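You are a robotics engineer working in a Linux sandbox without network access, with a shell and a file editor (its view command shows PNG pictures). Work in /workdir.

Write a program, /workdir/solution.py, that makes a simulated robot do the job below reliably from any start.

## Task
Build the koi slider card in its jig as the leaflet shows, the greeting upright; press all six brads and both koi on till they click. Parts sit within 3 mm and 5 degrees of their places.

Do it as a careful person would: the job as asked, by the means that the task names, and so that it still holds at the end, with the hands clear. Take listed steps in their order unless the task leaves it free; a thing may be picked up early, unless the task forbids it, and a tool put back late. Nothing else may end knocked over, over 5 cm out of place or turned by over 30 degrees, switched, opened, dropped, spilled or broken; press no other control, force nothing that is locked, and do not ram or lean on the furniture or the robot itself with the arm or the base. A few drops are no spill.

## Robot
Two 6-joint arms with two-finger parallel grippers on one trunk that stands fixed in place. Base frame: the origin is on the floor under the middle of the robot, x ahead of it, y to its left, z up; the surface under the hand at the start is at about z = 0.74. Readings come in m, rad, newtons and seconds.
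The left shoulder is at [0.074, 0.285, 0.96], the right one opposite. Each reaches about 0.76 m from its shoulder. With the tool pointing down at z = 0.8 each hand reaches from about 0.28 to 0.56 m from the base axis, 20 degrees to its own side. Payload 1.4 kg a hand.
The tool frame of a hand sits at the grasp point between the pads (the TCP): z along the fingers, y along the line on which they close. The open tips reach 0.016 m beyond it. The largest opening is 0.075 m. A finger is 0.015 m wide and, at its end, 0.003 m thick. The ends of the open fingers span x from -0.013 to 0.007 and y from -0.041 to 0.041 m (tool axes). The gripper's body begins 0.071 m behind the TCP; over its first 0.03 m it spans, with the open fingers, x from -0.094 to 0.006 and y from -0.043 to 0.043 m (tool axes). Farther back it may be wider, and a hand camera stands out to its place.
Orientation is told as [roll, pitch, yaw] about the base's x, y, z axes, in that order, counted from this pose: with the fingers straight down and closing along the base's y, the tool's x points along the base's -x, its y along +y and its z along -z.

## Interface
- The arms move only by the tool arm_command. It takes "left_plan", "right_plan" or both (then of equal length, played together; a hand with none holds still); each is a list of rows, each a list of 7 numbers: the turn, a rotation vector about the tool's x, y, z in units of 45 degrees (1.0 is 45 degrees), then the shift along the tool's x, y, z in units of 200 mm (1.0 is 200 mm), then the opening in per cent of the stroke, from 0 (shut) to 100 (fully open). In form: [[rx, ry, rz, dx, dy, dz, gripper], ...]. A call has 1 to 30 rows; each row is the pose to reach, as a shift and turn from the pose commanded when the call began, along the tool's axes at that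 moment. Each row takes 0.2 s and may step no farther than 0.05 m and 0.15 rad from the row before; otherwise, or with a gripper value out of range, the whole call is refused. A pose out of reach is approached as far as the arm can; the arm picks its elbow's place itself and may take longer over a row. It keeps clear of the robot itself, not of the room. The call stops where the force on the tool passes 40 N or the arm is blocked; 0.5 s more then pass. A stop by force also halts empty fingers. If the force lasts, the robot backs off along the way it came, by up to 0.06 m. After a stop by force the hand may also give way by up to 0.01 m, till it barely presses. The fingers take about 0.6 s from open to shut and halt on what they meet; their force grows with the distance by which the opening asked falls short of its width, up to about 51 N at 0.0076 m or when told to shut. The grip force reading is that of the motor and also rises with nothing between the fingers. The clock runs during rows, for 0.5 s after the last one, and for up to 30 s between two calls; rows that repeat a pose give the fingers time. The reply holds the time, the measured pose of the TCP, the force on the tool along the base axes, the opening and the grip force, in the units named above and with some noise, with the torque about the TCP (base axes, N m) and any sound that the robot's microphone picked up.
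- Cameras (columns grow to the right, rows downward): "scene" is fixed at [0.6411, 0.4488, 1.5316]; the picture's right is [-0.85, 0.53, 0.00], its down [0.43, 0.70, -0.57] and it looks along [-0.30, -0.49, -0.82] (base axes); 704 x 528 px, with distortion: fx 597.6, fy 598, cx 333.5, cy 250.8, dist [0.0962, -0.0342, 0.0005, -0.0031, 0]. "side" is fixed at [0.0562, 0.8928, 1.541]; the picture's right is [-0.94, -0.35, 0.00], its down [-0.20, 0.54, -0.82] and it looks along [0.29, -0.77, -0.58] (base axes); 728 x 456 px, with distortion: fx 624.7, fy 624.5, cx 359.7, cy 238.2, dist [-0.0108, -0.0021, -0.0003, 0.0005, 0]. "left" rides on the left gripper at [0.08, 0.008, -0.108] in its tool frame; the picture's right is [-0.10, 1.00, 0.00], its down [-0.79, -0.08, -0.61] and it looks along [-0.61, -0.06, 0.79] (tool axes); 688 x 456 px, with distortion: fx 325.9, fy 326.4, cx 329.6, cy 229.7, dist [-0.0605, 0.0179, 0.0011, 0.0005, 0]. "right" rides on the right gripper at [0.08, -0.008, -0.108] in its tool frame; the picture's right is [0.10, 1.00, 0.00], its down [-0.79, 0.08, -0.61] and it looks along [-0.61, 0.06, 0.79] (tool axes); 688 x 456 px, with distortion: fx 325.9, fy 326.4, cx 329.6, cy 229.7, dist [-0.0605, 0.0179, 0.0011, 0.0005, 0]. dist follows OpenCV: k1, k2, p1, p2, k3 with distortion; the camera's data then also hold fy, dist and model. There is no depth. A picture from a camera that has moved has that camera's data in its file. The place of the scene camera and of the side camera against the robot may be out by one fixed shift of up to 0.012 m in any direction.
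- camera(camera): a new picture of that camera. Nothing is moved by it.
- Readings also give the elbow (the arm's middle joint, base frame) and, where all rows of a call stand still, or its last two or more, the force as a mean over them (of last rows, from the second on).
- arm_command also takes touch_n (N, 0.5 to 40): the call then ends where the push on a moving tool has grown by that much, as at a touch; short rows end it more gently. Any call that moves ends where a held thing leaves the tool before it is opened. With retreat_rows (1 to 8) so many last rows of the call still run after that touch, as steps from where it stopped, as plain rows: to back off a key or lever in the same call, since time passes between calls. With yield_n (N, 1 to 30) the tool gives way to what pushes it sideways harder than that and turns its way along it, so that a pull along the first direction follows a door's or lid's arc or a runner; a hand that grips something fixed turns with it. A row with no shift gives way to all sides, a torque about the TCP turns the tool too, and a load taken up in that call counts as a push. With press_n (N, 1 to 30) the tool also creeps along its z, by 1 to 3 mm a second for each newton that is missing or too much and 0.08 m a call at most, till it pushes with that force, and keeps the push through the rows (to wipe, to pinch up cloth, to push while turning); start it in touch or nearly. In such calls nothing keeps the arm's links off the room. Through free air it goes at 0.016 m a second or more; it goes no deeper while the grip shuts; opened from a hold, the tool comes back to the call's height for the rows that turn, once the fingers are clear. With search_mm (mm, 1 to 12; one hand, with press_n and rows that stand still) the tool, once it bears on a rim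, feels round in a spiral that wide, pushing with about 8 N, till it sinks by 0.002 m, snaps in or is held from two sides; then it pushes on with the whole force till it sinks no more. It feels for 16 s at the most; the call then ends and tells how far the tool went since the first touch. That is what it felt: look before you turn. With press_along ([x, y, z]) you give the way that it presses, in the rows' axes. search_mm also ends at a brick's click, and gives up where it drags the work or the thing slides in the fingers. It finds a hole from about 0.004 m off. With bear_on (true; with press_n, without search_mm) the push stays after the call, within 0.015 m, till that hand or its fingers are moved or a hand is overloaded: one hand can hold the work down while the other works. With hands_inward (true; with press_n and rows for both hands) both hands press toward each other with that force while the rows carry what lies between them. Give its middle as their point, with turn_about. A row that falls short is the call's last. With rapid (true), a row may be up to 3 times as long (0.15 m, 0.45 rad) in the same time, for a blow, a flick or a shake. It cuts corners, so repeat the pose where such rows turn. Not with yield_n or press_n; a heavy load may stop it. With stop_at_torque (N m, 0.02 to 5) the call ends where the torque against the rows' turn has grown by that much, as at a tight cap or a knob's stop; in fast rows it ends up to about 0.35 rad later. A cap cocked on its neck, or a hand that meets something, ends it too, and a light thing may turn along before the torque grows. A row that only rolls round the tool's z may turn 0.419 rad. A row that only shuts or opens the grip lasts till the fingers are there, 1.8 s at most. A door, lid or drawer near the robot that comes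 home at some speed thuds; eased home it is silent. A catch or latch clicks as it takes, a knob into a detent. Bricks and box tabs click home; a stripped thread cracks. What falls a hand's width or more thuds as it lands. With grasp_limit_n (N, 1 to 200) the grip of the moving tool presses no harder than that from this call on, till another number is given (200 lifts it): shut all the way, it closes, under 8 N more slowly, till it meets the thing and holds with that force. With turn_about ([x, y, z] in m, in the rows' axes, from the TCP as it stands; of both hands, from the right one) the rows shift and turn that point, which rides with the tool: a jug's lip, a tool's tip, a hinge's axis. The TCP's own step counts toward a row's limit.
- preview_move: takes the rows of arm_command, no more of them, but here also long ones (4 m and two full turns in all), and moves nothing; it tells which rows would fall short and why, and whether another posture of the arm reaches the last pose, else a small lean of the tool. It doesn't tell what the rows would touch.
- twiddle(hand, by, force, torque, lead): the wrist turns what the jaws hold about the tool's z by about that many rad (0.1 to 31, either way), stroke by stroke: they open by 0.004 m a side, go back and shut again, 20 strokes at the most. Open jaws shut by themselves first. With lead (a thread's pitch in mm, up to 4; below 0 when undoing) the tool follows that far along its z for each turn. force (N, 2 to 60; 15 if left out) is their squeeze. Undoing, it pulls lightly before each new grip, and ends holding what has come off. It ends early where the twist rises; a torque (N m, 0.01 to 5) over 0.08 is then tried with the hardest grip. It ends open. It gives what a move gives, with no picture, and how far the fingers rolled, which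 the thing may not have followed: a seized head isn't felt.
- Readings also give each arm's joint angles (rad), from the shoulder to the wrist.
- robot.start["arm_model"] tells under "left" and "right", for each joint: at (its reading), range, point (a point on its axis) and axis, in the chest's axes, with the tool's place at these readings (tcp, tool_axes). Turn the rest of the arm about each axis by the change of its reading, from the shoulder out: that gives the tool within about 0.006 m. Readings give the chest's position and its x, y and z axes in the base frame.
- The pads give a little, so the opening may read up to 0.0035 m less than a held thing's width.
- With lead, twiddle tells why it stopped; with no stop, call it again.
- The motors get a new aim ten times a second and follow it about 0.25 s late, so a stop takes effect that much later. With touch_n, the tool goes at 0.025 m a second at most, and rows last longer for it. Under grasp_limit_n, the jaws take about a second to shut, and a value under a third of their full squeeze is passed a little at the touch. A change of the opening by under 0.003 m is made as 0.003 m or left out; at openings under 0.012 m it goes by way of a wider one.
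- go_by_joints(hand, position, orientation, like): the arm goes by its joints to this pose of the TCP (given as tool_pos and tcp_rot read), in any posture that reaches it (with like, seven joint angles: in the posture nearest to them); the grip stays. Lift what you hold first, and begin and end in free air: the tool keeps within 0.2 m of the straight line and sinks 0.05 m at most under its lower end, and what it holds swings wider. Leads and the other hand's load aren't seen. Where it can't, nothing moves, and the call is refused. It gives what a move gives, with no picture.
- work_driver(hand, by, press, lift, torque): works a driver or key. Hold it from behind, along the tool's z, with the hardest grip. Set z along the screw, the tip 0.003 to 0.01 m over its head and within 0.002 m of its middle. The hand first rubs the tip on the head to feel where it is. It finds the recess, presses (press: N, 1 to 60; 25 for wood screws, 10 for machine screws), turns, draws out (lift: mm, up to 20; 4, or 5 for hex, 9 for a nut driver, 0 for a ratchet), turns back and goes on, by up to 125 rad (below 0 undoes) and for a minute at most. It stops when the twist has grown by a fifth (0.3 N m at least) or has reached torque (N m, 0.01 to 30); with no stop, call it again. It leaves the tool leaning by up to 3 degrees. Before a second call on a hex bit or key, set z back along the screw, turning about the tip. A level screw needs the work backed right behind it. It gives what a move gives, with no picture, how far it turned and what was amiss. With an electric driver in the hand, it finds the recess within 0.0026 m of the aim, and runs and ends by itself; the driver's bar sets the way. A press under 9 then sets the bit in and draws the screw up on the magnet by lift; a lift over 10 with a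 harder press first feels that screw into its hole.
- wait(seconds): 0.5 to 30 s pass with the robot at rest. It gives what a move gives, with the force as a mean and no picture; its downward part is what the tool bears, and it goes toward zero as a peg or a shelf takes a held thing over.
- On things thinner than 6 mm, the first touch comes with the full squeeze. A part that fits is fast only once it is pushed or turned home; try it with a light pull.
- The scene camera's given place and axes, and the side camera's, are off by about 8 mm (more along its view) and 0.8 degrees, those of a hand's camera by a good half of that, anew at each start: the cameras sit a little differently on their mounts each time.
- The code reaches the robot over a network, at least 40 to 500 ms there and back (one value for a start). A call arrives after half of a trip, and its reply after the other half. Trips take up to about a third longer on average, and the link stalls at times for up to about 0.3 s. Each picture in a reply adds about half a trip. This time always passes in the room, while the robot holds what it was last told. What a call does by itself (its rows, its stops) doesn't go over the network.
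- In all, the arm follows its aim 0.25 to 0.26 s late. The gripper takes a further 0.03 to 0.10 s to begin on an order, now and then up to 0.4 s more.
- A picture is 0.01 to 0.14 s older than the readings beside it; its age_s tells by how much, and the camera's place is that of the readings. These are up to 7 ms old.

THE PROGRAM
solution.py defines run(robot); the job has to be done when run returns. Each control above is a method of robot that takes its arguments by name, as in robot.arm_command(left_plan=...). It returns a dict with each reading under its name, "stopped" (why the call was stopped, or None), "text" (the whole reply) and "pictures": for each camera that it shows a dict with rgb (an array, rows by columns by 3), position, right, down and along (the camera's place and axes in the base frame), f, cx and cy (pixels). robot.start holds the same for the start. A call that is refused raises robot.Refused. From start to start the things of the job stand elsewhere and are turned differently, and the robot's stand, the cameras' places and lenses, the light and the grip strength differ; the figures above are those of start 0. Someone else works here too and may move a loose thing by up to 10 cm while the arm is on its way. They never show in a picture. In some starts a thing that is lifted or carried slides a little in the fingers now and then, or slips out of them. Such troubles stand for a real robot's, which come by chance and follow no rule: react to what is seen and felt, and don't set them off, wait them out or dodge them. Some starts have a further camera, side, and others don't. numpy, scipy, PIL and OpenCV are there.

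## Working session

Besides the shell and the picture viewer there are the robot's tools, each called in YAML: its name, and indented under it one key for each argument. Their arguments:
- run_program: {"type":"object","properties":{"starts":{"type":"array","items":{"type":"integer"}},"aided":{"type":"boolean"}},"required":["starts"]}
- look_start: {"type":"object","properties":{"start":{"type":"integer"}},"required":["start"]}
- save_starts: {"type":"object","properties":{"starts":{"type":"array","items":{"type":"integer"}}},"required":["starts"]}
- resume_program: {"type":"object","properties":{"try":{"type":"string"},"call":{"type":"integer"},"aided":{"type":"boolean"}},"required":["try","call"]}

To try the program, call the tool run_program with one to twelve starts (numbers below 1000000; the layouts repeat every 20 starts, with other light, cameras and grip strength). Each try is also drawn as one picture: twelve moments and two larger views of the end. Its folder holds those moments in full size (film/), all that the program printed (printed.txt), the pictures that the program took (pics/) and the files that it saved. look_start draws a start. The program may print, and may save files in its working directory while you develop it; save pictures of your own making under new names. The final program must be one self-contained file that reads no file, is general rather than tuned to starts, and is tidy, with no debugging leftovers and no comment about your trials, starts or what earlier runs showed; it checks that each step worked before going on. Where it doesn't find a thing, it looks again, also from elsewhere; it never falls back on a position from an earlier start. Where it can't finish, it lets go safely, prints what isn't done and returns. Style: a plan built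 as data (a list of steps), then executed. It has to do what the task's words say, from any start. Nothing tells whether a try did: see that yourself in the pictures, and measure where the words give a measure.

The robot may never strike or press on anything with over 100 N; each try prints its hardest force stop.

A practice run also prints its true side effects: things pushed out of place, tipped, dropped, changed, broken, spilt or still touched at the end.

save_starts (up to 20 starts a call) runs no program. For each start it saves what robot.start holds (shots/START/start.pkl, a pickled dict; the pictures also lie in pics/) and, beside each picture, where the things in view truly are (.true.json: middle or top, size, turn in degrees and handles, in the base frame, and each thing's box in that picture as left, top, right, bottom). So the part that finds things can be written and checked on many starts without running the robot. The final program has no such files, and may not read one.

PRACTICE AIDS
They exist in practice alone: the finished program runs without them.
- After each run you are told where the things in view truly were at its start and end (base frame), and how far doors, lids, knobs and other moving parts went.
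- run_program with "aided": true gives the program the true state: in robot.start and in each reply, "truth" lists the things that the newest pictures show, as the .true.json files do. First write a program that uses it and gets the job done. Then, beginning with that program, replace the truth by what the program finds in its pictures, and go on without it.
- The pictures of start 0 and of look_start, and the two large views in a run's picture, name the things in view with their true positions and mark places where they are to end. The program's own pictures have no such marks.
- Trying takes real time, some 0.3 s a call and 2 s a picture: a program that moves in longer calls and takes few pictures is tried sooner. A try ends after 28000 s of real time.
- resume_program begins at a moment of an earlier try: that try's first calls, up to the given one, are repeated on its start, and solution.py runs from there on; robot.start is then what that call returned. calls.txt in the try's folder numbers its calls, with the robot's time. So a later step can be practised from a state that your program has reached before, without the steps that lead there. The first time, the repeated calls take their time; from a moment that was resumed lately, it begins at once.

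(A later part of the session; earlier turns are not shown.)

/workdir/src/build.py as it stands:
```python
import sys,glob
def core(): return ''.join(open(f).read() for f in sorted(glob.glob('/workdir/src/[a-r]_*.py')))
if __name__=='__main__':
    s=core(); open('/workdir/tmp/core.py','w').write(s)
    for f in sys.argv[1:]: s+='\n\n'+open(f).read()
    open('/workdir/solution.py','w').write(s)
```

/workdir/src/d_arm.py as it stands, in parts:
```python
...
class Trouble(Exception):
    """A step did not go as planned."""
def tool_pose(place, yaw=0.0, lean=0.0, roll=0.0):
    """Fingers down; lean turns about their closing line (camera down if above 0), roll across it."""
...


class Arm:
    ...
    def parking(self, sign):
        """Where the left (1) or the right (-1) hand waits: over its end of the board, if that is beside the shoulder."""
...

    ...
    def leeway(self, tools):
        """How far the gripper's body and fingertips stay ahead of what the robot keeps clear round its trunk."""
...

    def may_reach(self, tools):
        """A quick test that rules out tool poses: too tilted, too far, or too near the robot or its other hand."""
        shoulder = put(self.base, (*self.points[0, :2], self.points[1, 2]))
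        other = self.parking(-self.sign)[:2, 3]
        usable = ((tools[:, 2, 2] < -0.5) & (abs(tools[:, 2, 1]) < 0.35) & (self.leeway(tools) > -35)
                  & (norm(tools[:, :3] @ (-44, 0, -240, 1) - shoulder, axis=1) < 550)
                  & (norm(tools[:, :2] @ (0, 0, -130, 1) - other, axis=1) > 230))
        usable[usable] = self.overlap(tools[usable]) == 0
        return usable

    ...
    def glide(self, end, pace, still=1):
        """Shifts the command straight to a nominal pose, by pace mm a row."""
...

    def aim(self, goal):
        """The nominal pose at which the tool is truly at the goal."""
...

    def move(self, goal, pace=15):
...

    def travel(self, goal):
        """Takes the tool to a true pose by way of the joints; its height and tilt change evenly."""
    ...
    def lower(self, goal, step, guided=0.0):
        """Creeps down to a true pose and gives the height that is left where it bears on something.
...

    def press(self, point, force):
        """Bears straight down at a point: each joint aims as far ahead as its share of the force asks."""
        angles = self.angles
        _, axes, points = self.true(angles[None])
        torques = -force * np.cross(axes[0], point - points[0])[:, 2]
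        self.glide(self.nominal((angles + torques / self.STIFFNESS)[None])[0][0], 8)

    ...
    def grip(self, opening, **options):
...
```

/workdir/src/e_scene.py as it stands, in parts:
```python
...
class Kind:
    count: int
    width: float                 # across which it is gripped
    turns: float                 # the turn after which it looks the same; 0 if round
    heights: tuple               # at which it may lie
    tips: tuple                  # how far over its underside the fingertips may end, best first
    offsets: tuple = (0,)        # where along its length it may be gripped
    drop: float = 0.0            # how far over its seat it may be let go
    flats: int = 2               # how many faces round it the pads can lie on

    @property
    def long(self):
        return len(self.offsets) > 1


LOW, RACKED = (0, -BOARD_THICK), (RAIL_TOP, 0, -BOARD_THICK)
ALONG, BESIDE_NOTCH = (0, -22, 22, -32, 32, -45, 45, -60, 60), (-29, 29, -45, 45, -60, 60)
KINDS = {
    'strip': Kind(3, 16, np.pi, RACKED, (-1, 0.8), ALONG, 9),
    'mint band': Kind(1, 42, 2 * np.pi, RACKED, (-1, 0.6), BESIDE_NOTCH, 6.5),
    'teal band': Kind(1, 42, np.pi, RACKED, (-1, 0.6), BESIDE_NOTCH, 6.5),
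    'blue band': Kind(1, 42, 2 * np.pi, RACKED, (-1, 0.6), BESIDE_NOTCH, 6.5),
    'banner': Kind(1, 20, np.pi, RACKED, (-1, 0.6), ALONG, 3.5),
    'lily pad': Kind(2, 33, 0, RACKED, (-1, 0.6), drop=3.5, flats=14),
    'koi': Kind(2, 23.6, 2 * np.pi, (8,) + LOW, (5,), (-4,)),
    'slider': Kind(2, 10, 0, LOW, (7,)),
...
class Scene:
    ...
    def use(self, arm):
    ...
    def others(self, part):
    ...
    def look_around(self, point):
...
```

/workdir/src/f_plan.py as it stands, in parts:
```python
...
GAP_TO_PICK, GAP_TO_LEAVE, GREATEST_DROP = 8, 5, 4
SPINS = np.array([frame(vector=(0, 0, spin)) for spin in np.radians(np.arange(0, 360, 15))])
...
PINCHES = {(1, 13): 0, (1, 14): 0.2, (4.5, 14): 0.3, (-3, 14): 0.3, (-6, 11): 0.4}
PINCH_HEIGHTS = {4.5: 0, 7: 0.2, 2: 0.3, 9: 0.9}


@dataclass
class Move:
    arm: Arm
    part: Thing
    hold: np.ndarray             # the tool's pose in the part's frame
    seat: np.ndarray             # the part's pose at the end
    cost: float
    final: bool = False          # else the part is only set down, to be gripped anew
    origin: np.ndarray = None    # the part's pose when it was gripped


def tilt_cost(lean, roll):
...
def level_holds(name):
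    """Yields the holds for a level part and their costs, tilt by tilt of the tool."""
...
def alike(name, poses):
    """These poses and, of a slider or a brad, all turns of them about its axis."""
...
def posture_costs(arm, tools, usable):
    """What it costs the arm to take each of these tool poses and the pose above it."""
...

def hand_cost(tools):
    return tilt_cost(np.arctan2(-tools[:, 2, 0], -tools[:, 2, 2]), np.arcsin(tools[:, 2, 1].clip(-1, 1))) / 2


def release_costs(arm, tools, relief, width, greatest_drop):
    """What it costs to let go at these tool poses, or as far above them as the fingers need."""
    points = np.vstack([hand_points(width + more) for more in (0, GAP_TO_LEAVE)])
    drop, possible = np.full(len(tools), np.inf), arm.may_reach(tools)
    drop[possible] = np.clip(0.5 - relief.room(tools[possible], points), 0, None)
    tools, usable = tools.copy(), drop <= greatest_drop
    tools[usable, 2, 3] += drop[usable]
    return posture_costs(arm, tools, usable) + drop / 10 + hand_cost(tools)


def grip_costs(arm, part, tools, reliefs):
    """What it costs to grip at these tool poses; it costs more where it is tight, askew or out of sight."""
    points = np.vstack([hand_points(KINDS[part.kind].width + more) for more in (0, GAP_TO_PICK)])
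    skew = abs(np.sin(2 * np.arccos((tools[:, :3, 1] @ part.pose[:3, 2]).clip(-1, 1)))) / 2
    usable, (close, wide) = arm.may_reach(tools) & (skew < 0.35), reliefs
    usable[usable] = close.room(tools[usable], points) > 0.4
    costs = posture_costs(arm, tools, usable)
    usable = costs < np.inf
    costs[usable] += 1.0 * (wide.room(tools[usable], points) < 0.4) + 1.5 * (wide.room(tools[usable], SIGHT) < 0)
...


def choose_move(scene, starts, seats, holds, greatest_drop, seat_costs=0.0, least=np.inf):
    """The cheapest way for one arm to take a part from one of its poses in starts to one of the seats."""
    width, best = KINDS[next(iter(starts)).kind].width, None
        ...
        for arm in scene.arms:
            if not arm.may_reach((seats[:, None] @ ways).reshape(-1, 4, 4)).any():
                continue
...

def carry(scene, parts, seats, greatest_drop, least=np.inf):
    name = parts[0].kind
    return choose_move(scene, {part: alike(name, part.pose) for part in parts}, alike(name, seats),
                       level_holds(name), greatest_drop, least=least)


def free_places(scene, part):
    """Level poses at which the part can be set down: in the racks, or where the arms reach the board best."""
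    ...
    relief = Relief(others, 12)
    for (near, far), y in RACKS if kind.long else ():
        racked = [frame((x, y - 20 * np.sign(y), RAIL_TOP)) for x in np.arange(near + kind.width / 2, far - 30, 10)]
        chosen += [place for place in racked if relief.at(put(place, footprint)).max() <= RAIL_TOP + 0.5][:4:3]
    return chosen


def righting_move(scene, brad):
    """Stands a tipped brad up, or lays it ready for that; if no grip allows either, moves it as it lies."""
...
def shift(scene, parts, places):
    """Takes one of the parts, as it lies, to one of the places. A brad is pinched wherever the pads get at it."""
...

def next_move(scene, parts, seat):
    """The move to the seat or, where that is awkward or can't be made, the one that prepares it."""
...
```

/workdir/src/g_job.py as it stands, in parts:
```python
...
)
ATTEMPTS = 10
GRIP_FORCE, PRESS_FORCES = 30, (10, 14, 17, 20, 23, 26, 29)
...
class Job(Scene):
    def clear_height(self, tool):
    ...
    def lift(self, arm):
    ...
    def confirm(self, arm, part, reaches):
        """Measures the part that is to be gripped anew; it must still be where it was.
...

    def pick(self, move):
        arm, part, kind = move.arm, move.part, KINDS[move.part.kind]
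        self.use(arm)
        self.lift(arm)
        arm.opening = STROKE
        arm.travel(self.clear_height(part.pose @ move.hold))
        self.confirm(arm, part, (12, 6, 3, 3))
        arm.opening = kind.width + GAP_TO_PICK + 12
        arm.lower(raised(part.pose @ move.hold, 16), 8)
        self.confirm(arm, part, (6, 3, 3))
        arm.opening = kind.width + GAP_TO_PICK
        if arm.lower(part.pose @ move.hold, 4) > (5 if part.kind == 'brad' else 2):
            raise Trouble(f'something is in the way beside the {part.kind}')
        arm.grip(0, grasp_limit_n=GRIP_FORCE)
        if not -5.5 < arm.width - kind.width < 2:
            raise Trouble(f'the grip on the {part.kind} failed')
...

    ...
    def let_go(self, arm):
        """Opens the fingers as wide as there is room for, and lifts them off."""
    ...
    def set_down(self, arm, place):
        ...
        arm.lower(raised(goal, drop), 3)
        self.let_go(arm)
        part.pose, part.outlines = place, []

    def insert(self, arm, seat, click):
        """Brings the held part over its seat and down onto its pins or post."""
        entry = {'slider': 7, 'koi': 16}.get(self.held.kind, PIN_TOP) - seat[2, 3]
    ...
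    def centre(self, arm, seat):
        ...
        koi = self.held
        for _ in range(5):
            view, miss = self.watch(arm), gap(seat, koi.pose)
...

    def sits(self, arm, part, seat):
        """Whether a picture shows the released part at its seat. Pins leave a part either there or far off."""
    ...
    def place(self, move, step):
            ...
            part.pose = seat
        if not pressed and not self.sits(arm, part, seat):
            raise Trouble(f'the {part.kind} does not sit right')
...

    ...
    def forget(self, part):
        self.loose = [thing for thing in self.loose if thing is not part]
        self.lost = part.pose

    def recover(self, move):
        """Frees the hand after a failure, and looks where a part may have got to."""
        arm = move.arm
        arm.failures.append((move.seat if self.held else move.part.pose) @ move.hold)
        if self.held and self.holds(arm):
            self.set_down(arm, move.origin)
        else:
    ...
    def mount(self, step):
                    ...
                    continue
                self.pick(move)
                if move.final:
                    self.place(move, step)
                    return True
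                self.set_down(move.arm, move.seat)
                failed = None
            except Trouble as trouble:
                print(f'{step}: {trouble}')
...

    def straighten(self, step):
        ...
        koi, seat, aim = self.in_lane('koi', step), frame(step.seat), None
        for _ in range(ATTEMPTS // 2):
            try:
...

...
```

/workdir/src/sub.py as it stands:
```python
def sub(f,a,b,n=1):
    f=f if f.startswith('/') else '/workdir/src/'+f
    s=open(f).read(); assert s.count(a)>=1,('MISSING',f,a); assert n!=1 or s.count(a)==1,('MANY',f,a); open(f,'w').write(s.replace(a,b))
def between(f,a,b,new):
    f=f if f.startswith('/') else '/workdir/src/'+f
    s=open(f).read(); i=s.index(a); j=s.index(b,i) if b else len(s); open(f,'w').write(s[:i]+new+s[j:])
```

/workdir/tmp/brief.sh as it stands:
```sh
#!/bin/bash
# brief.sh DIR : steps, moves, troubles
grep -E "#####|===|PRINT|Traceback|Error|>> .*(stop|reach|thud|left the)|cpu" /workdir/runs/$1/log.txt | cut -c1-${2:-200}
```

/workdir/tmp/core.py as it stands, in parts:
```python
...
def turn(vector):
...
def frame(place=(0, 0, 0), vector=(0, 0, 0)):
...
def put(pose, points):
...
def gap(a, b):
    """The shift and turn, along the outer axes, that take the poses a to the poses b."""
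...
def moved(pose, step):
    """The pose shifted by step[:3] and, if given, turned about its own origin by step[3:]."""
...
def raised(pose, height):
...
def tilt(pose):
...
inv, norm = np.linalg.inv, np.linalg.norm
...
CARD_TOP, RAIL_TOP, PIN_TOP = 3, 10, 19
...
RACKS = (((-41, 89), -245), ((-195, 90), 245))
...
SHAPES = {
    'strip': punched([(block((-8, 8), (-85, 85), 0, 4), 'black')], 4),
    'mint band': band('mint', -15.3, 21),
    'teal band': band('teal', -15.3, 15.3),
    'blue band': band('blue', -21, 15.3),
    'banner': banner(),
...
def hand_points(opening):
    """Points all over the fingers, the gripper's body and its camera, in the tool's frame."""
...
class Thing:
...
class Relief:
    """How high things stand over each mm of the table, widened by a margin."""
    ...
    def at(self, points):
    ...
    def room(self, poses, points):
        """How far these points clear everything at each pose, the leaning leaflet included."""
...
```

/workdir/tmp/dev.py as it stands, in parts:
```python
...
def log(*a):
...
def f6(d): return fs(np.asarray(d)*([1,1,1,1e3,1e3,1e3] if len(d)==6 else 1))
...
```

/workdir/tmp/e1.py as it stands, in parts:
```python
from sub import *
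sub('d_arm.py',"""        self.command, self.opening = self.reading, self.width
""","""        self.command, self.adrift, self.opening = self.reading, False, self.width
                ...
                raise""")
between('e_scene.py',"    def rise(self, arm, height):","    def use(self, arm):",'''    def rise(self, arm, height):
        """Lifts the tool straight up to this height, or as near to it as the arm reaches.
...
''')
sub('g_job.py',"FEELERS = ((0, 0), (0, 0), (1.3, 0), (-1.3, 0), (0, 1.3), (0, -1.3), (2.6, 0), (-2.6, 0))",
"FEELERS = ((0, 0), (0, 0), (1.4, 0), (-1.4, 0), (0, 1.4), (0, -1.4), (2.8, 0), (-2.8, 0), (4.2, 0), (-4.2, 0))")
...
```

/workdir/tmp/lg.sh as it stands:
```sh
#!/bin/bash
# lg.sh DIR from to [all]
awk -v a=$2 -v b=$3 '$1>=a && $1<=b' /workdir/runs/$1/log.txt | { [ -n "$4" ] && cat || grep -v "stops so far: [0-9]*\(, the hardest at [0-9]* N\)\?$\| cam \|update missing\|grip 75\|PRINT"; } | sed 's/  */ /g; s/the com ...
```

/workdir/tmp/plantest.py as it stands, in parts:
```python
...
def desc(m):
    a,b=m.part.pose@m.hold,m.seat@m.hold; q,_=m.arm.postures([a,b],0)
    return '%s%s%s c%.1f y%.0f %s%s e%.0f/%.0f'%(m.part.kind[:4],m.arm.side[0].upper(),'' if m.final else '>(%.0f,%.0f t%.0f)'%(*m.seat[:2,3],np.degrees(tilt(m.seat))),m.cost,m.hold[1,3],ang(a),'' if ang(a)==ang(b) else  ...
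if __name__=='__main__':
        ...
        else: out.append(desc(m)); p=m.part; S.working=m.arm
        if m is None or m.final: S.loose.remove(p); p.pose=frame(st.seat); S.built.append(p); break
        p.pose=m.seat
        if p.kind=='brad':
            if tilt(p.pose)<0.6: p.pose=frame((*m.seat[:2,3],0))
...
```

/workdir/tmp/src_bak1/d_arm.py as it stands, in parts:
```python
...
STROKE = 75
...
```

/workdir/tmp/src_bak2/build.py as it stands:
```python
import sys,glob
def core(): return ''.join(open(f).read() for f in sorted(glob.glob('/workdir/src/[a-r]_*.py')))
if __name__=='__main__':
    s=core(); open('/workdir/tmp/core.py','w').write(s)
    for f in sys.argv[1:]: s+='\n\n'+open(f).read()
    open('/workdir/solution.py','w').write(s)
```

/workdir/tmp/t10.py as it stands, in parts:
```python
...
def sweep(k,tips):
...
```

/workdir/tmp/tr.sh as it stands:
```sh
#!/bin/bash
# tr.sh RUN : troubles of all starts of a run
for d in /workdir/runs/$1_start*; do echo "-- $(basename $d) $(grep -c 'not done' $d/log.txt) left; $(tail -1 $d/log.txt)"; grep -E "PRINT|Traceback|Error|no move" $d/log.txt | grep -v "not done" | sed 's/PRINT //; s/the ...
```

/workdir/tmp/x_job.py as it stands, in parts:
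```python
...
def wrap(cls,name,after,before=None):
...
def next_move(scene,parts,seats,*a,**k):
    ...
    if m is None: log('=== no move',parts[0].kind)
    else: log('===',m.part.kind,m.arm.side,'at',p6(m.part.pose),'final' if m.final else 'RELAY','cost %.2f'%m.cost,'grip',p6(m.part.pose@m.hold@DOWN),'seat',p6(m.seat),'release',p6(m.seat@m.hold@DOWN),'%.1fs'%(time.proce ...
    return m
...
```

```bash
cd /workdir/src; cat > /tmp/e2.py <<'E'
from sub import *
sub('e_scene.py',"(8,) + LOW, (5,), (-4,))","(8,) + LOW, (5, 6.3), (-4,))")
sub('d_arm.py','''        shoulder = put(self.base, (*self.points[0, :2], self.points[1, 2]))
        other = self.parking(-self.sign)[:2, 3]
        usable = ((tools[:, 2, 2] < -0.5) & (abs(tools[:, 2, 1]) < 0.35) & (self.leeway(tools) > -35)
                  & (norm(tools[:, :3] @ (-44, 0, -240, 1) - shoulder, axis=1) < 550)
''','''        other = self.parking(-self.sign)[:2, 3]
        usable = ((tools[:, 2, 2] < -0.5) & (self.leeway(tools) > -35)
                  & (norm(tools[:, :3] @ (-44, 0, -240, 1) - self.shoulder, axis=1) < 550)
''')
sub('d_arm.py','''    @property
    def heading(self):''','''    @property
    def shoulder(self):
        return put(self.base, (*self.points[0, :2], self.points[1, 2]))

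    @property
    def heading(self):''')
sub('d_arm.py','''    def press(self, point, force):''','''    def sweep(self, goal):
        """Slides the tool straight to a true pose in short steps, steering out the lag."""
        start = self.tool
        way = gap(start, goal)
        for share in np.linspace(0, 1, int(norm(way[:3]) / 6) + 2)[1:]:
            self.glide(moved(self.command, 0.7 * gap(self.reading, self.aim(moved(start, share * way)))), 3)

    def press(self, point, force):''')
sub('f_plan.py','''    final: bool = False          # else the part is only set down, to be gripped anew
''','''    action: str = 'set down'     # to be gripped anew; or 'seat' it for good, or 'shove' it without a grip
''')
sub('f_plan.py','''def hand_cost(tools):
    return tilt_cost(np.arctan2(-tools[:, 2, 0], -tools[:, 2, 2]), np.arcsin(tools[:, 2, 1].clip(-1, 1))) / 2
''','''def hand_cost(tools):
    return tilt_cost(np.arctan2(-tools[:, 2, 0], -tools[:, 2, 2]), np.arcsin(tools[:, 2, 1].clip(-1, 1))) / 2


def may_hold(arm, tools):
    return arm.may_reach(tools) & (abs(tools[:, 2, 1]) < 0.35)
''')
sub('f_plan.py',"np.full(len(tools), np.inf), arm.may_reach(tools)","np.full(len(tools), np.inf), may_hold(arm, tools)")
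sub('f_plan.py',"arm.may_reach(tools) & (skew < 0.35), reliefs","may_hold(arm, tools) & (skew < 0.35), reliefs")
sub('f_plan.py',"if not arm.may_reach((seats[:, None] @ ways).reshape(-1, 4, 4)).any():","if not may_hold(arm, (seats[:, None] @ ways).reshape(-1, 4, 4)).any():")
sub('f_plan.py','''def carry(scene, parts, seats, greatest_drop, least=np.inf):
    name = parts[0].kind
    return choose_move(scene, {part: alike(name, part.pose) for part in parts}, alike(name, seats),
                       level_holds(name), greatest_drop, least=least)
''','''def carry(scene, parts, seats, greatest_drop, seat_costs=0.0, least=np.inf):
    name = parts[0].kind
    return choose_move(scene, {part: alike(name, part.pose) for part in parts}, alike(name, seats),
                       level_holds(name), greatest_drop, seat_costs, least)
''')
sub('f_plan.py','''    for (near, far), y in RACKS if kind.long else ():
        racked = [frame((x, y - 20 * np.sign(y), RAIL_TOP)) for x in np.arange(near + kind.width / 2, far - 30, 10)]
''','''    for ((near, far), y), inward in itertools.product(RACKS, (20, 0)) if kind.long else ():
        racked = [frame((x, y - inward * np.sign(y), RAIL_TOP)) for x in np.arange(near + kind.width / 2, far - 30, 10)]
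''')
between('f_plan.py','def next_move(',None,'''def shoving_holds(long):
    """Tool poses with a point of the fingers' camera side on the origin and that side facing along -x."""
    holds = []
    for lean, roll, depth in itertools.product(range(0, 50, 5), (0,) if long else range(-55, 56, 5), (6, 9, 12)):
        pose = tool_pose((0, 0, 0), 0, *np.radians((lean, roll))) @ frame((-7, 0, depth - 16))
        holds.append(frame(vector=(0, 0, -np.arctan2(-pose[1, 0], -pose[0, 0]))) @ pose)
    return np.array(holds)


def shove(scene, part):
    """The push along whatever bears it that brings a part, which no hand can grip, nearest to a shoulder."""
    long, corners, best = KINDS[part.kind].long, part.corners(), None
    middle, (bottom, top) = corners.mean(0), np.sort(corners[:, 2])[[0, -1]]
    footprint = middle + (np.linspace(0, 0.8, 25)[:, None, None] * (corners - middle)).reshape(-1, 3)
    ground, around = Relief(scene.others(part)), Relief(scene.others(part), 1)
    holds, points = shoving_holds(long), hand_points(SHOVE_OPENINGS[long])
    lanes = (frame(vector=(0, 0, gap(np.eye(4), part.pose)[5])) @ SPINS[::12]) if long else SPINS
    for arm, lane, length in itertools.product(scene.arms, lanes, SHOVE_LENGTHS):
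        way = -lane[:3, 0]
        slides = np.outer(np.arange(0, length + 1, 7), way)
        gain = norm(middle - arm.shoulder) - norm(middle + slides[-1] - arm.shoulder)
        if gain < 10 or abs(ground.at(footprint + slides[:, None]).max(1) - bottom).max() > 2.5:
            continue
        behind = middle + way * (((corners - middle) @ way).min() - 3)
        tools = moved(lane, (*behind[:2], min(top, bottom + 8))) @ holds
        usable = arm.may_reach(tools)
        for slide in slides:
            usable[usable] = around.room(frame(slide) @ tools[usable], points) > 0.5
        costs = posture_costs(arm, tools, usable) + hand_cost(tools) + tools[:, 2] @ (0, 0, 16, 1) / 5 - gain / 10
        if costs.min() < (best.cost if best else np.inf):
            hold = inv(part.pose) @ tools[costs.argmin()]
            best = Move(arm, part, hold, moved(part.pose, slides[-1]), costs.min(), 'shove')
    return best


def relay(scene, parts, stops, onward, stages):
    """The first move of a way that leads over so many stops at most; onward gives the best move on from some stops."""
    stops, goals = list(stops), []
    while stops and (last := onward(stops)):
        stops.remove(last.part)
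        goals.append(last.part.pose)
        if first := shift(scene, parts, goals[-1:]):
            return first
    if goals and stages > 1:
        return relay(scene, parts, stops, lambda stops: shift(scene, stops, goals), stages - 1)
    return None


def level_move(scene, parts, seat):
    """The move that takes a level part to the seat or, where that is awkward or can't be made, to a stop on the way."""
    name, kind, places = parts[0].kind, KINDS[parts[0].kind], free_places(scene, parts[0])
    seats, costs = ([seat, seat @ SLANT], (0, SLANT_COST)) if kind.long else ([seat], 0)
    direct = carry(scene, parts, seats, kind.drop, costs)
    if direct:
        direct.action = 'seat'
    if direct.cost < 1.5 if direct else not shift(scene, parts, places):
        return direct
    least, stages = (direct.cost - 0.9, 1) if direct else (np.inf, 2)
    stops = [Thing(name, SHAPES[name], place) for place in places]
    return relay(scene, parts, stops, lambda stops: carry(scene, stops, seats, kind.drop, costs, least), stages) or direct


def next_move(scene, parts, seat):
    """The move that brings one of the parts nearest to sitting at the seat, or None."""
    level = [part for part in parts if part.kind != 'brad' or tilt(part.pose) < 0.2]
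    moves = itertools.chain([level_move(scene, level, seat)] if level else [],
                            (righting_move(scene, part) for part in parts if part not in level),
                            (shove(scene, part) for part in parts))
    return next(filter(None, moves), None)
''')
sub('f_plan.py','''PINCH_HEIGHTS = {4.5: 0, 7: 0.2, 2: 0.3, 9: 0.9}
''','''PINCH_HEIGHTS = {4.5: 0, 7: 0.2, 2: 0.3, 9: 0.9}
# Its holes let a long part go onto its pins tipped towards the robot, which lengthens the reach.
SLANT, SLANT_COST = frame(vector=(0, np.radians(-10), 0)), 3
# A long part is shoved with two fingers, so that it does not turn.
SHOVE_LENGTHS, SHOVE_OPENINGS = (70, 35), {False: 0, True: 40}
''')
sub('g_job.py','''    def pick(self, move):
        arm, part, kind = move.arm, move.part, KINDS[move.part.kind]
        self.use(arm)
        self.lift(arm)
        arm.opening = STROKE
        arm.travel(self.clear_height(part.pose @ move.hold))
        self.confirm(arm, part, (12, 6, 3, 3))
        arm.opening = kind.width + GAP_TO_PICK + 12
        arm.lower(raised(part.pose @ move.hold, 16), 8)
        self.confirm(arm, part, (6, 3, 3))
        arm.opening = kind.width + GAP_TO_PICK
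        if arm.lower(part.pose @ move.hold, 4) > (5 if part.kind == 'brad' else 2):
            raise Trouble(f'something is in the way beside the {part.kind}')
        arm.grip(0, grasp_limit_n=GRIP_FORCE)
''','''    def approach(self, move, opening):
        """Brings the fingers, so wide open, down beside the part."""
        arm, part = move.arm, move.part
        self.use(arm)
        self.lift(arm)
        arm.opening = STROKE
        arm.travel(self.clear_height(part.pose @ move.hold))
        self.confirm(arm, part, (12, 6, 3, 3))
        arm.opening = opening + 12
        arm.lower(raised(part.pose @ move.hold, 16), 8)
        self.confirm(arm, part, (6, 3, 3))
        arm.opening = opening
        if arm.lower(part.pose @ move.hold, 4) > (5 if part.kind == 'brad' else 2):
            raise Trouble(f'something is in the way beside the {part.kind}')

    def push_nearer(self, move):
        arm, part = move.arm, move.part
        self.approach(move, SHOVE_OPENINGS[KINDS[part.kind].long])
        part.pose = move.seat
        self.forget(part)
        arm.sweep(move.seat @ move.hold)
        self.lift(arm)
        self.find_lost()

    def pick(self, move):
        arm, part, kind = move.arm, move.part, KINDS[move.part.kind]
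        self.approach(move, kind.width + GAP_TO_PICK)
        arm.grip(0, grasp_limit_n=GRIP_FORCE)
''')
sub('g_job.py',"if not pressed and not self.sits(arm, part, seat):","if not pressed and not self.sits(arm, part, frame(step.seat)):")
sub('g_job.py','''        self.lost = part.pose

''','''        self.lost = part.pose

    def find_lost(self):
        if self.lost is not None:
            place, self.lost = self.lost[:3, 3] * (1, 1, 0), None
            self.look_around(place)

''')
sub('g_job.py','''            self.let_go(arm)
        if self.lost is not None:
            place, self.lost = self.lost[:3, 3] * (1, 1, 0), None
            self.look_around(place)
''','''            self.let_go(arm)
        self.find_lost()
''')
sub('g_job.py','''                self.pick(move)
                if move.final:
                    self.place(move, step)
                    return True
                self.set_down(move.arm, move.seat)
                failed = None
''','''                if move.action == 'seat':
                    self.pick(move)
                    self.place(move, step)
                    return True
                if move.action == 'shove':
                    self.push_nearer(move)
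                else:
                    self.pick(move)
                    self.set_down(move.arm, move.seat)
                failed = None
''')
sub('g_job.py',"ATTEMPTS = 10","ATTEMPTS, STRAIGHTENINGS = 14, 5")
sub('g_job.py',"range(ATTEMPTS // 2)","range(STRAIGHTENINGS)")
sub('/workdir/tmp/x_job.py',"'final' if m.final else 'RELAY'","m.action.upper()")
sub('/workdir/tmp/plantest.py',"'' if m.final else '>(","'' if m.action=='seat' and tilt(m.seat)<0.01 else m.action+'>(")
sub('/workdir/tmp/plantest.py',"if m is None or m.final:","if m is None or m.action=='seat':")
sub('/workdir/tmp/plantest.py',"for _ in range(5):","for _ in range(7):")
sub('/workdir/tmp/plantest.py',"if p.kind=='brad':","if p.kind=='brad' and m.action!='shove':")
E
PYTHONPATH=. python3 /tmp/e2.py; python3 build.py; cd ../tmp; (OMP_NUM_THREADS=1 python3 plantest.py '[3]' & OMP_NUM_THREADS=1 python3 plantest.py '[6]'; wait) | sed 's/ | /\n/g'
```

```text
6 81s striL c3.5 y68 l40 r18 e98/106
striR c3.5 y-68 l40 r-18 e121/104
striRshove>(3,-245 t0) c-3.7 y0 l45 r-0 e103/155
striR c2.3 y-8 l40 r-12 e120/93
slidL c0.7 y3 l30 r-0 e177/99
slidL c0.3 y-7 l-30 r-0 e116/94
mintLseat>(44,-0 t10) c6.8 y64 l20 r6/l20 r16 e88/87
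tealL c1.8 y-24 l-20 r-6 e151/83
blueLshove>(-9,245 t0) c-4.4 y0 l40 r-0 e103/157
blueL c1.2 y30 l10 r6 e100/108
lilyL c0.8 y1 l30 r-0 e127/99
lilyL c1.7 y9 l50 r0/l50 r-0 e139/92
bannL c0.7 y-19 l-10 r-0/l-10 r0 e182/95
bradL c0.6 y4 l30 r0 e163/99
bradL c1.0 y-2 l40 r0 e273/90
bradL c0.3 y1 l20 r0 e179/97
bradL c1.0 y2 l40 r0 e120/128
bradLset down>(-175,35 t100) c5.1 y4 l-35 r0/l45 r-0 e161/239
bradLset down>(-175,35 t28) c1.2 y0 l-15 r-0/l47 r-0 e103/251
bradL c0.1 y-0 l-0 r0 e149/105
bradRshove>(109,-169 t0) c-0.0 y14 l35 r-45 e86/104
bradRshove>(109,-204 t0) c0.6 y17 l5 r-50 e71/94
bradRset down>(-175,35 t0) c3.1 y-2 l45 r10 e83/161
bradL c0.5 y3 l-20 r0 e122/93
koiL c2.7 y2 l30 r12 e103/86
koiRset down>(-175,35 t0) c0.8 y-8 l20 r-6 e163/96
koiL c0.5 y3 l-30 r-0/l-30 r0 e200/94
3 99s striR c2.8 y15 l-30 r18 e133/81
striR c2.0 y19 l-10 r12 e92/89
striRshove>(2,-245 t0) c-4.2 y0 l40 r0 e107/159
striR c1.4 y19 l-10 r6 e89/107
slidR c1.0 y-7 l-30 r12 e98/88
slidR c0.4 y5 l-30 r0 e103/89
mintLset down>(-140,35 t0) c1.7 y35 l30 r-0 e82/151
mintRset down>(-20,-225 t0) c1.9 y-28 l-0 r0 e110/86
mintRseat>(44,0 t10) c6.8 y-53 l40 r-6/l40 r-16 e90/92
tealR c2.5 y-68 l40 r-6 e90/98
blueLshove>(-9,245 t0) c-4.3 y0 l40 r-0 e92/149
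blueL c2.0 y66 l30 r6 e105/98
lilyL c1.7 y6 l50 r0/l50 r-0 e101/123
lilyR c1.1 y-1 l30 r0/l30 r-0 e228/87
bannR c1.4 y-8 l40 r0 e87/107
bradL c1.2 y6 l40 r0 e215/89
bradR c0.9 y-4 l30 r0 e186/87
bradR c1.0 y-2 l40 r0 e245/111
bradR c1.0 y0 l40 r0 e258/157
bradLset down>(-175,245 t0) c1.8 y2 l50 r0/l50 r-0 e92/265
bradL c0.4 y-4 l-20 r0 e125/92
bradRshove>(101,-109 t90) c-1.2 y9 l15 r-45 e85/113
bradRset down>(-183,-74 t90) c3.3 y13 l45 r5 e94/246
bradRset down>(-175,-70 t28) c1.2 y-6 l-15 r0/l47 r-0 e101/250
bradR c0.1 y0 l-0 r0 e148/96
koiR c2.0 y-11 l-30 r12 e141/89
koiR c0.4 y-11 l-30 r0/l-30 r-0 e140/90
```

```bash
cd /workdir/src; cat > /tmp/e3.py <<'E'
from sub import *
sub('f_plan.py','''    if direct:
        direct.action = 'seat'
    if direct.cost < 1.5 if direct else not shift(scene, parts, places):
        return direct
    least''','''    if direct:
        direct.action = 'seat'
        if direct.cost < 1.5:
            return direct
    elif not shift(scene, parts, places):
        return None
    least''')
E
PYTHONPATH=. python3 /tmp/e3.py; cat >> ../tmp/x_job.py <<'E'
wrap(Arm,'sweep',lambda s,r,b,g:log('  sweep miss',f6(gap(s.tool,g)),'F',s.reply[s.side+'_force']))
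E
python3 build.py ../tmp/dev.py ../tmp/x_job.py
```

```text
(no output)
```

run_program:
  starts: [163,166,183,186]
  aided: true

```text
start 163: the program ran to its end; ended at 1209 s after 743 calls; force stops 0; side effects: sc blue on the floor; picture: runs/041_start163/film.png
truly, at the start (base frame, m): black spacer strip middle [0.659, -0.3, 0.761], turned -90.0 degrees; black spacer strip middle [0.611, -0.3, 0.761], turned -90.0 degrees; black spacer strip middle [0.563, -0.3, 0.761], turned -90.0 degrees; mint green inked band middle [0.572, 0.19, 0.76], turned -90.0 degrees; teal inked band middle [0.497, 0.19, 0.76], turned -90.0 degrees; blue inked band middle [0.647, 0.19, 0.76], turned -90.0 degrees; greeting banner middle [0.427, 0.19, 0.76], turned -90.0 degrees; lily pad middle [0.427, -0.245, 0.76], turned -90.0 degrees; white slider middle [0.47, -0.015, 0.755], turned -90.0 degrees; lily pad middle [0.427, -0.345, 0.76], turned -90.0 degrees; white slider middle [0.47, -0.095, 0.755], turned -90.0 degrees; orange koi middle [0.497, -0.242, 0.761], turned -90.0 degrees; orange koi middle [0.497, -0.342, 0.761], turned -90.0 degrees; gold brad middle [0.366, -0.16, 0.745], turned 24.0 degrees; gold brad middle [0.685, 0.055, 0.754], turned 8.0 degrees; gold brad middle [0.379, -0.012, 0.754], turned -100.0 degrees
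truly, at the end (base frame, m): black spacer strip middle [0.542, -0.055, 0.754], turned -90.0 degrees; black spacer strip middle [0.587, -0.055, 0.754], turned -90.0 degrees; black spacer strip middle [0.631, -0.054, 0.754], turned -90.0 degrees; mint green inked band middle [0.631, -0.054, 0.757], turned -90.0 degrees; teal inked band middle [0.587, -0.055, 0.757], turned -90.0 degrees; blue inked band middle [0.24, 0.384, 0.001], turned -42.0 degrees; greeting banner middle [0.427, 0.19, 0.76], turned -90.0 degrees; lily pad middle [0.427, -0.245, 0.76], turned -90.0 degrees; white slider middle [0.566, -0.054, 0.758], turned 45.0 degrees; lily pad middle [0.427, -0.345, 0.76], turned -90.0 degrees; white slider middle [0.61, -0.055, 0.758], turned -89.0 degrees; orange koi middle [0.497, -0.242, 0.761], turned -90.0 degrees; orange koi middle [0.497, -0.342, 0.761], turned -90.0 degrees; gold brad middle [0.366, -0.16, 0.745], turned 24.0 degrees; gold brad middle [0.685, 0.055, 0.754], turned 8.0 degrees; gold brad middle [0.379, -0.012, 0.754], turned -100.0 degrees

start 166: the program ran to its end; ended at 1172 s after 636 calls; force stops 0; side effects: none; picture: runs/041_start166/film.png
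truly, at the start (base frame, m): black spacer strip middle [0.659, -0.15, 0.761], turned -90.0 degrees; black spacer strip middle [0.611, -0.15, 0.761], turned -90.0 degrees; black spacer strip middle [0.563, -0.15, 0.761], turned -90.0 degrees; mint green inked band middle [0.572, 0.34, 0.76], turned -90.0 degrees; teal inked band middle [0.497, 0.34, 0.76], turned -90.0 degrees; blue inked band middle [0.647, 0.34, 0.76], turned -90.0 degrees; greeting banner middle [0.427, 0.34, 0.76], turned -90.0 degrees; lily pad middle [0.427, -0.095, 0.76], turned -90.0 degrees; white slider middle [0.474, 0.218, 0.755], turned 61.0 degrees; lily pad middle [0.427, -0.195, 0.76], turned -90.0 degrees; white slider middle [0.47, 0.055, 0.755], turned -90.0 degrees; orange koi middle [0.497, -0.092, 0.761], turned -90.0 degrees; orange koi middle [0.497, -0.192, 0.761], turned -90.0 degrees; gold brad middle [0.659, 0.217, 0.754], turned -29.0 degrees; gold brad middle [0.365, 0.376, 0.745], turned 147.0 degrees; gold brad middle [0.36, -0.004, 0.745], turned 1.0 degrees
truly, at the end (base frame, m): black spacer strip middle [0.543, 0.096, 0.754], turned -90.0 degrees; black spacer strip middle [0.587, 0.096, 0.754], turned -90.0 degrees; black spacer strip middle [0.63, 0.095, 0.754], turned -90.0 degrees; mint green inked band middle [0.631, 0.095, 0.757], turned -90.0 degrees; teal inked band middle [0.586, 0.095, 0.757], turned -90.0 degrees; blue inked band middle [0.386, 0.188, 0.768], turned 40.0 degrees; greeting banner middle [0.432, 0.342, 0.76], turned -106.0 degrees; lily pad middle [0.427, -0.095, 0.76], turned -90.0 degrees; white slider middle [0.565, 0.095, 0.758], turned 72.0 degrees; lily pad middle [0.427, -0.195, 0.76], turned -90.0 degrees; white slider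 middle [0.609, 0.096, 0.758], turned -75.0 degrees; orange koi middle [0.497, -0.092, 0.761], turned -90.0 degrees; orange koi middle [0.497, -0.192, 0.761], turned -90.0 degrees; gold brad middle [0.659, 0.217, 0.754], turned -29.0 degrees; gold brad middle [0.365, 0.376, 0.745], turned 147.0 degrees; gold brad middle [0.36, -0.004, 0.745], turned 1.0 degrees

start 183: the program ran to its end; ended at 3094 s after 1774 calls; force stops 0; side effects: sc base was pushed out of place; picture: runs/041_start183/film.png
truly, at the start (base frame, m): black spacer strip middle [0.659, -0.3, 0.761], turned -90.0 degrees; black spacer strip middle [0.611, -0.3, 0.761], turned -90.0 degrees; black spacer strip middle [0.563, -0.3, 0.761], turned -90.0 degrees; mint green inked band middle [0.572, 0.19, 0.76], turned -90.0 degrees; teal inked band middle [0.497, 0.19, 0.76], turned -90.0 degrees; blue inked band middle [0.647, 0.19, 0.76], turned -90.0 degrees; greeting banner middle [0.427, 0.19, 0.76], turned -90.0 degrees; lily pad middle [0.427, -0.245, 0.76], turned -90.0 degrees; white slider middle [0.47, -0.015, 0.755], turned -90.0 degrees; lily pad middle [0.427, -0.345, 0.76], turned -90.0 degrees; white slider middle [0.47, -0.095, 0.755], turned -90.0 degrees; orange koi middle [0.497, -0.242, 0.761], turned -90.0 degrees; orange koi middle [0.497, -0.342, 0.761], turned -90.0 degrees; gold brad middle [0.366, -0.16, 0.745], turned 24.0 degrees; gold brad middle [0.685, 0.055, 0.754], turned 8.0 degrees; gold brad middle [0.379, -0.012, 0.754], turned -100.0 degrees
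truly, at the end (base frame, m): black spacer strip middle [0.43, -0.231, 0.768], turned -96.0 degrees; black spacer strip middle [0.473, -0.236, 0.765], turned -96.0 degrees; black spacer strip middle [0.518, -0.24, 0.761], turned -96.0 degrees; mint green inked band middle [0.518, -0.24, 0.765], turned -96.0 degrees; teal inked band middle [0.473, -0.236, 0.768], turned -97.0 degrees; blue inked band middle [0.431, -0.231, 0.772], turned -96.0 degrees; greeting banner middle [0.431, -0.231, 0.775], turned -96.0 degrees; lily pad middle [0.527, -0.167, 0.767], turned -96.0 degrees; white slider middle [0.452, -0.234, 0.771], turned 38.0 degrees; lily pad middle [0.51, -0.313, 0.768], turned -101.0 degrees; white slider middle [0.497, -0.244, 0.767], turned -152.0 degrees; orange koi middle [0.498, -0.241, 0.773], turned -92.0 degrees; orange koi middle [0.48, -0.328, 0.753], turned -110.0 degrees; gold brad middle [0.466, -0.309, 0.776], turned 32.0 degrees; gold brad middle [0.439, -0.157, 0.782], turned 151.0 degrees; gold brad middle [0.527, -0.167, 0.775], turned -92.0 degrees

start 186: the program ran to its end; ended at 2256 s after 1449 calls; force stops 0; side effects: none; picture: runs/041_start186/film.png
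truly, at the start (base frame, m): black spacer strip middle [0.659, -0.15, 0.761], turned -90.0 degrees; black spacer strip middle [0.611, -0.15, 0.761], turned -90.0 degrees; black spacer strip middle [0.563, -0.15, 0.761], turned -90.0 degrees; mint green inked band middle [0.572, 0.34, 0.76], turned -90.0 degrees; teal inked band middle [0.497, 0.34, 0.76], turned -90.0 degrees; blue inked band middle [0.647, 0.34, 0.76], turned -90.0 degrees; greeting banner middle [0.427, 0.34, 0.76], turned -90.0 degrees; lily pad middle [0.427, -0.095, 0.76], turned -90.0 degrees; white slider middle [0.474, 0.218, 0.755], turned 61.0 degrees; lily pad middle [0.427, -0.195, 0.76], turned -90.0 degrees; white slider middle [0.47, 0.055, 0.755], turned -90.0 degrees; orange koi middle [0.497, -0.092, 0.761], turned -90.0 degrees; orange koi middle [0.497, -0.192, 0.761], turned -90.0 degrees; gold brad middle [0.659, 0.217, 0.754], turned -29.0 degrees; gold brad middle [0.365, 0.376, 0.745], turned 147.0 degrees; gold brad middle [0.36, -0.004, 0.745], turned 1.0 degrees
truly, at the end (base frame, m): black spacer strip middle [0.544, 0.094, 0.754], turned -90.0 degrees; black spacer strip middle [0.588, 0.095, 0.754], turned -90.0 degrees; black spacer strip middle [0.631, 0.094, 0.754], turned -90.0 degrees; mint green inked band middle [0.632, 0.094, 0.757], turned -90.0 degrees; teal inked band middle [0.588, 0.094, 0.757], turned -90.0 degrees; blue inked band middle [0.544, 0.094, 0.757], turned -90.0 degrees; greeting banner middle [0.544, 0.094, 0.76], turned -90.0 degrees; lily pad middle [0.631, 0.168, 0.76], turned -89.0 degrees; white slider middle [0.566, 0.094, 0.758], turned 77.0 degrees; lily pad middle [0.632, 0.02, 0.76], turned -98.0 degrees; white slider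 middle [0.609, 0.096, 0.758], turned -76.0 degrees; orange koi middle [0.497, -0.093, 0.761], turned -90.0 degrees; orange koi middle [0.497, -0.193, 0.761], turned -90.0 degrees; gold brad middle [0.587, 0.02, 0.765], turned -28.0 degrees; gold brad middle [0.587, 0.168, 0.765], turned 130.0 degrees; gold brad middle [0.543, 0.168, 0.768], turned 96.0 degrees
```

```bash
cd /workdir/tmp; ./tr.sh 041 150 40
```

```text
-- 041_start163 14 left; 743 cpu 217 real 1066
375 lay slider in the far lane: the slider does not go on
648 lay blue band on the near strip: the blue band is not where it was
-- 041_start166 14 left; 636 cpu 243 real 950
369 lay blue band on the near strip: the blue band is not where it was
526 lay blue band on the near strip: the grip on the blue band failed
541 lay blue band on the near strip: the left arm  1 (left hand): the held thing left the tool; 
548 lay blue band on the near strip: the blue band is not where it was
629 lay blue band on the near strip: the grip on the blue band failed
634 lay blue band on the near strip: the blue band is not where it was
-- 041_start183 4 left; 1774 cpu 442 real 2918
624 press brad on the far left pin: the brad does not click
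1497 press koi on the far slider: the right arm  1 (right hand): the held thing left the tool; 
1562 press koi on the far slider: the koi does not click
1632 press koi on the far slider: the board is not in sight
1730 press koi on the far slider: the koi is not where it was
1746 press koi on the far slider: the board is not in sight
1756 press koi on the far slider: the koi is not where it was
1772 press koi on the far slider: the board is not in sight
-- 041_start186 5 left; 1449 cpu 296 real 2088
339 lay strip on the near pins: the strip does not go on
809 press brad on the far right pin: the brad does not click
1241 press brad on the middle right pin: the brad does not click
1443 === no move brad
```

```bash
cd /workdir/tmp; ./brief.sh 041_start163 230 | sed -n '/step 7/,$p' | head -40; ./lg.sh 041_start163 570 660 | head -70
```

```text
607 ##### step 7 blue band on the near strip
607 === blue band left at [61.3 245.3 10 0 0 -0.1] SHOVE cost -4.29 grip [88.1 245.3 20.6 0 -40 -0.1] seat [-8.7 245.3 10 0 0 -0.1] release [18.1 245.3 20.6 0 -40 -0.1] 1.0s
646 === blue band left at [-152.4 383.5 0 0 0 -0.8] SEAT cost 2.40 grip [-151.7 435.9 14.7 0 30 89.2] seat [-44 0 7 0 0 0] release [-44 52.4 21.7 0 30 90] 22.8s
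648 PRINT lay blue band on the near strip: the blue band is not where it was
714    >> heard: thud
743 PRINT not done: lay blue band on the near strip
743 PRINT not done: lay lily pad on the far left pin
743 PRINT not done: lay lily pad on the far right pin
743 PRINT not done: lay banner on the near pins
743 PRINT not done: press brad on the far left pin
743 PRINT not done: press brad on the far right pin
743 PRINT not done: press brad on the middle left pin
743 PRINT not done: press brad on the middle right pin
743 PRINT not done: press brad on the near left pin
743 PRINT not done: press brad on the near right pin
743 PRINT not done: press koi on the far slider
743 PRINT not done: press koi on the near slider
743 PRINT not done: straighten koi on the far slider
743 PRINT not done: straighten koi on the near slider
743 cpu 217 real 1066
570 fit mint band seen 88 sup 0.70 [44.7 0 7.1 0 0 -0.1] mv [0.7 0 0.1 -0.3 0 -1.4] T [-0.7 0 -0.1] y-90 t0
570 ##### step 6 teal band on the middle strip
570 === teal band right at [-90.2 245.4 10 0 0 0.1] SEAT cost 2.42 grip [-91.5 177.2 22.4 -7.8 -39.7 95.1] seat [0 0 7 0 0 0] release [-1.5 -68.2 19.4
573 fit teal band seen 118 sup 0.88 [-90.1 245.8 10.2 0 0 0.1] mv [0.1 0.4 0.2 -0.1 0 -0.4] T [0.1 -0.8 -0.2] y-90 t0
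577 lower left -0.6 calls 4 miss [0.6 0 0.6 4.2 0.3 -0.6] lag 4.2 Fz 0.5
578 fit teal band seen 112 sup 0.90 [-90.2 245.7 10.1 0 0 0.1] mv [-0.1 -0.1 -0.1 0.1 0 0.3] T [0.2 -0.7 -0.1] y-90 t0
583 lower left 0.5 calls 5 miss [0.5 0.1 -0.5 -3.7 -1.4 -1.5] lag 4.0 Fz -0.5
584 grip 0 width 40.8 force 28.1
585 fit teal band seen 75 sup 0.84 [-90.1 245.4 10.3 -0.1 0 -0.2] mv [0.1 -0.3 -0.7 -1.1 0.2 -6.1] T [0.1 -0.4 0.7] y-90 t0
589 fit teal band seen 75 sup 0.95 [0.9 -2 45.8 -0.5 0.1 0] mv [0.1 -0.1 0 -0.9 0.1 -1.3] T [-0.9 0 0.2] y-90 t1
594 lower left -1.3 calls 5 miss [-0.4 -0.3 1.3 -1.2 5.2 -1.7] lag 3.6 Fz 0.5
595 fit teal band seen 76 sup 0.84 [0.7 0.1 27.7 0.1 -0.3 0.2] mv [-0.1 -0.1 -0.1 -0.3 0 2.1] T [-0.7 -1.1 0.3] y-90 t0
603 lower left -0.2 calls 8 miss [-0.8 -0.2 0.2 -1 -1.2 -1.7] lag 4.3 Fz 0.1
604 grip 62.7 width 62.6 force 0.1
607 fit teal band seen 51 sup 0.84 [0.8 0.1 7 0 0 0] mv [0.8 0.1 0 -0.1 0 -0.5] T [-0.8 -0.1 0] y-90 t0
607 ##### step 7 blue band on the near strip
607 === blue band left at [61.3 245.3 10 0 0 -0.1] SHOVE cost -4.29 grip [88.1 245.3 20.6 0 -40 -0.1] seat [-8.7 245.3 10 0 0 -0.1] release [18.1 245.
611 fit blue band seen 76 sup 0.80 [60.8 244.8 10.4 0 0 -0.1] mv [-0.5 -0.5 0.3 0.1 0 -0.5] T [-0.8 0.2 -0.4] y-90 t0
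615 lower left -2.1 calls 4 miss [0.3 0.4 2.1 -2.4 -1.6 -1.7] lag 2.9 Fz 1.0
616 fit blue band seen 96 sup 0.98 [60.3 244.7 10.7 0.1 0 0] mv [-0.5 -0.1 0.3 0.4 0.3 0.7] T [-0.3 0.3 -0.7] y-90 t0
620 lower left -2.1 calls 4 miss [0.6 -0.5 2.1 -0.7 -4.3 2] lag 2.2 Fz 0.2
632 sweep miss [-1.1 -0.1 1.7 -0.9 -3.3 -1.4] F [2.1, 0.2, -0.5]
646 === blue band left at [-152.4 383.5 0 0 0 -0.8] SEAT cost 2.40 grip [-151.7 435.9 14.7 0 30 89.2] seat [-44 0 7 0 0 0] release [-44 52.4 21.7 0 30
648 fit blue band seen 77 sup 0.01 [-152.5 383.9 0 0 0 0.3] mv [0 0.4 0 0 0 19.9] 
649 grip 70.4 width 40.6 force 0.0
```

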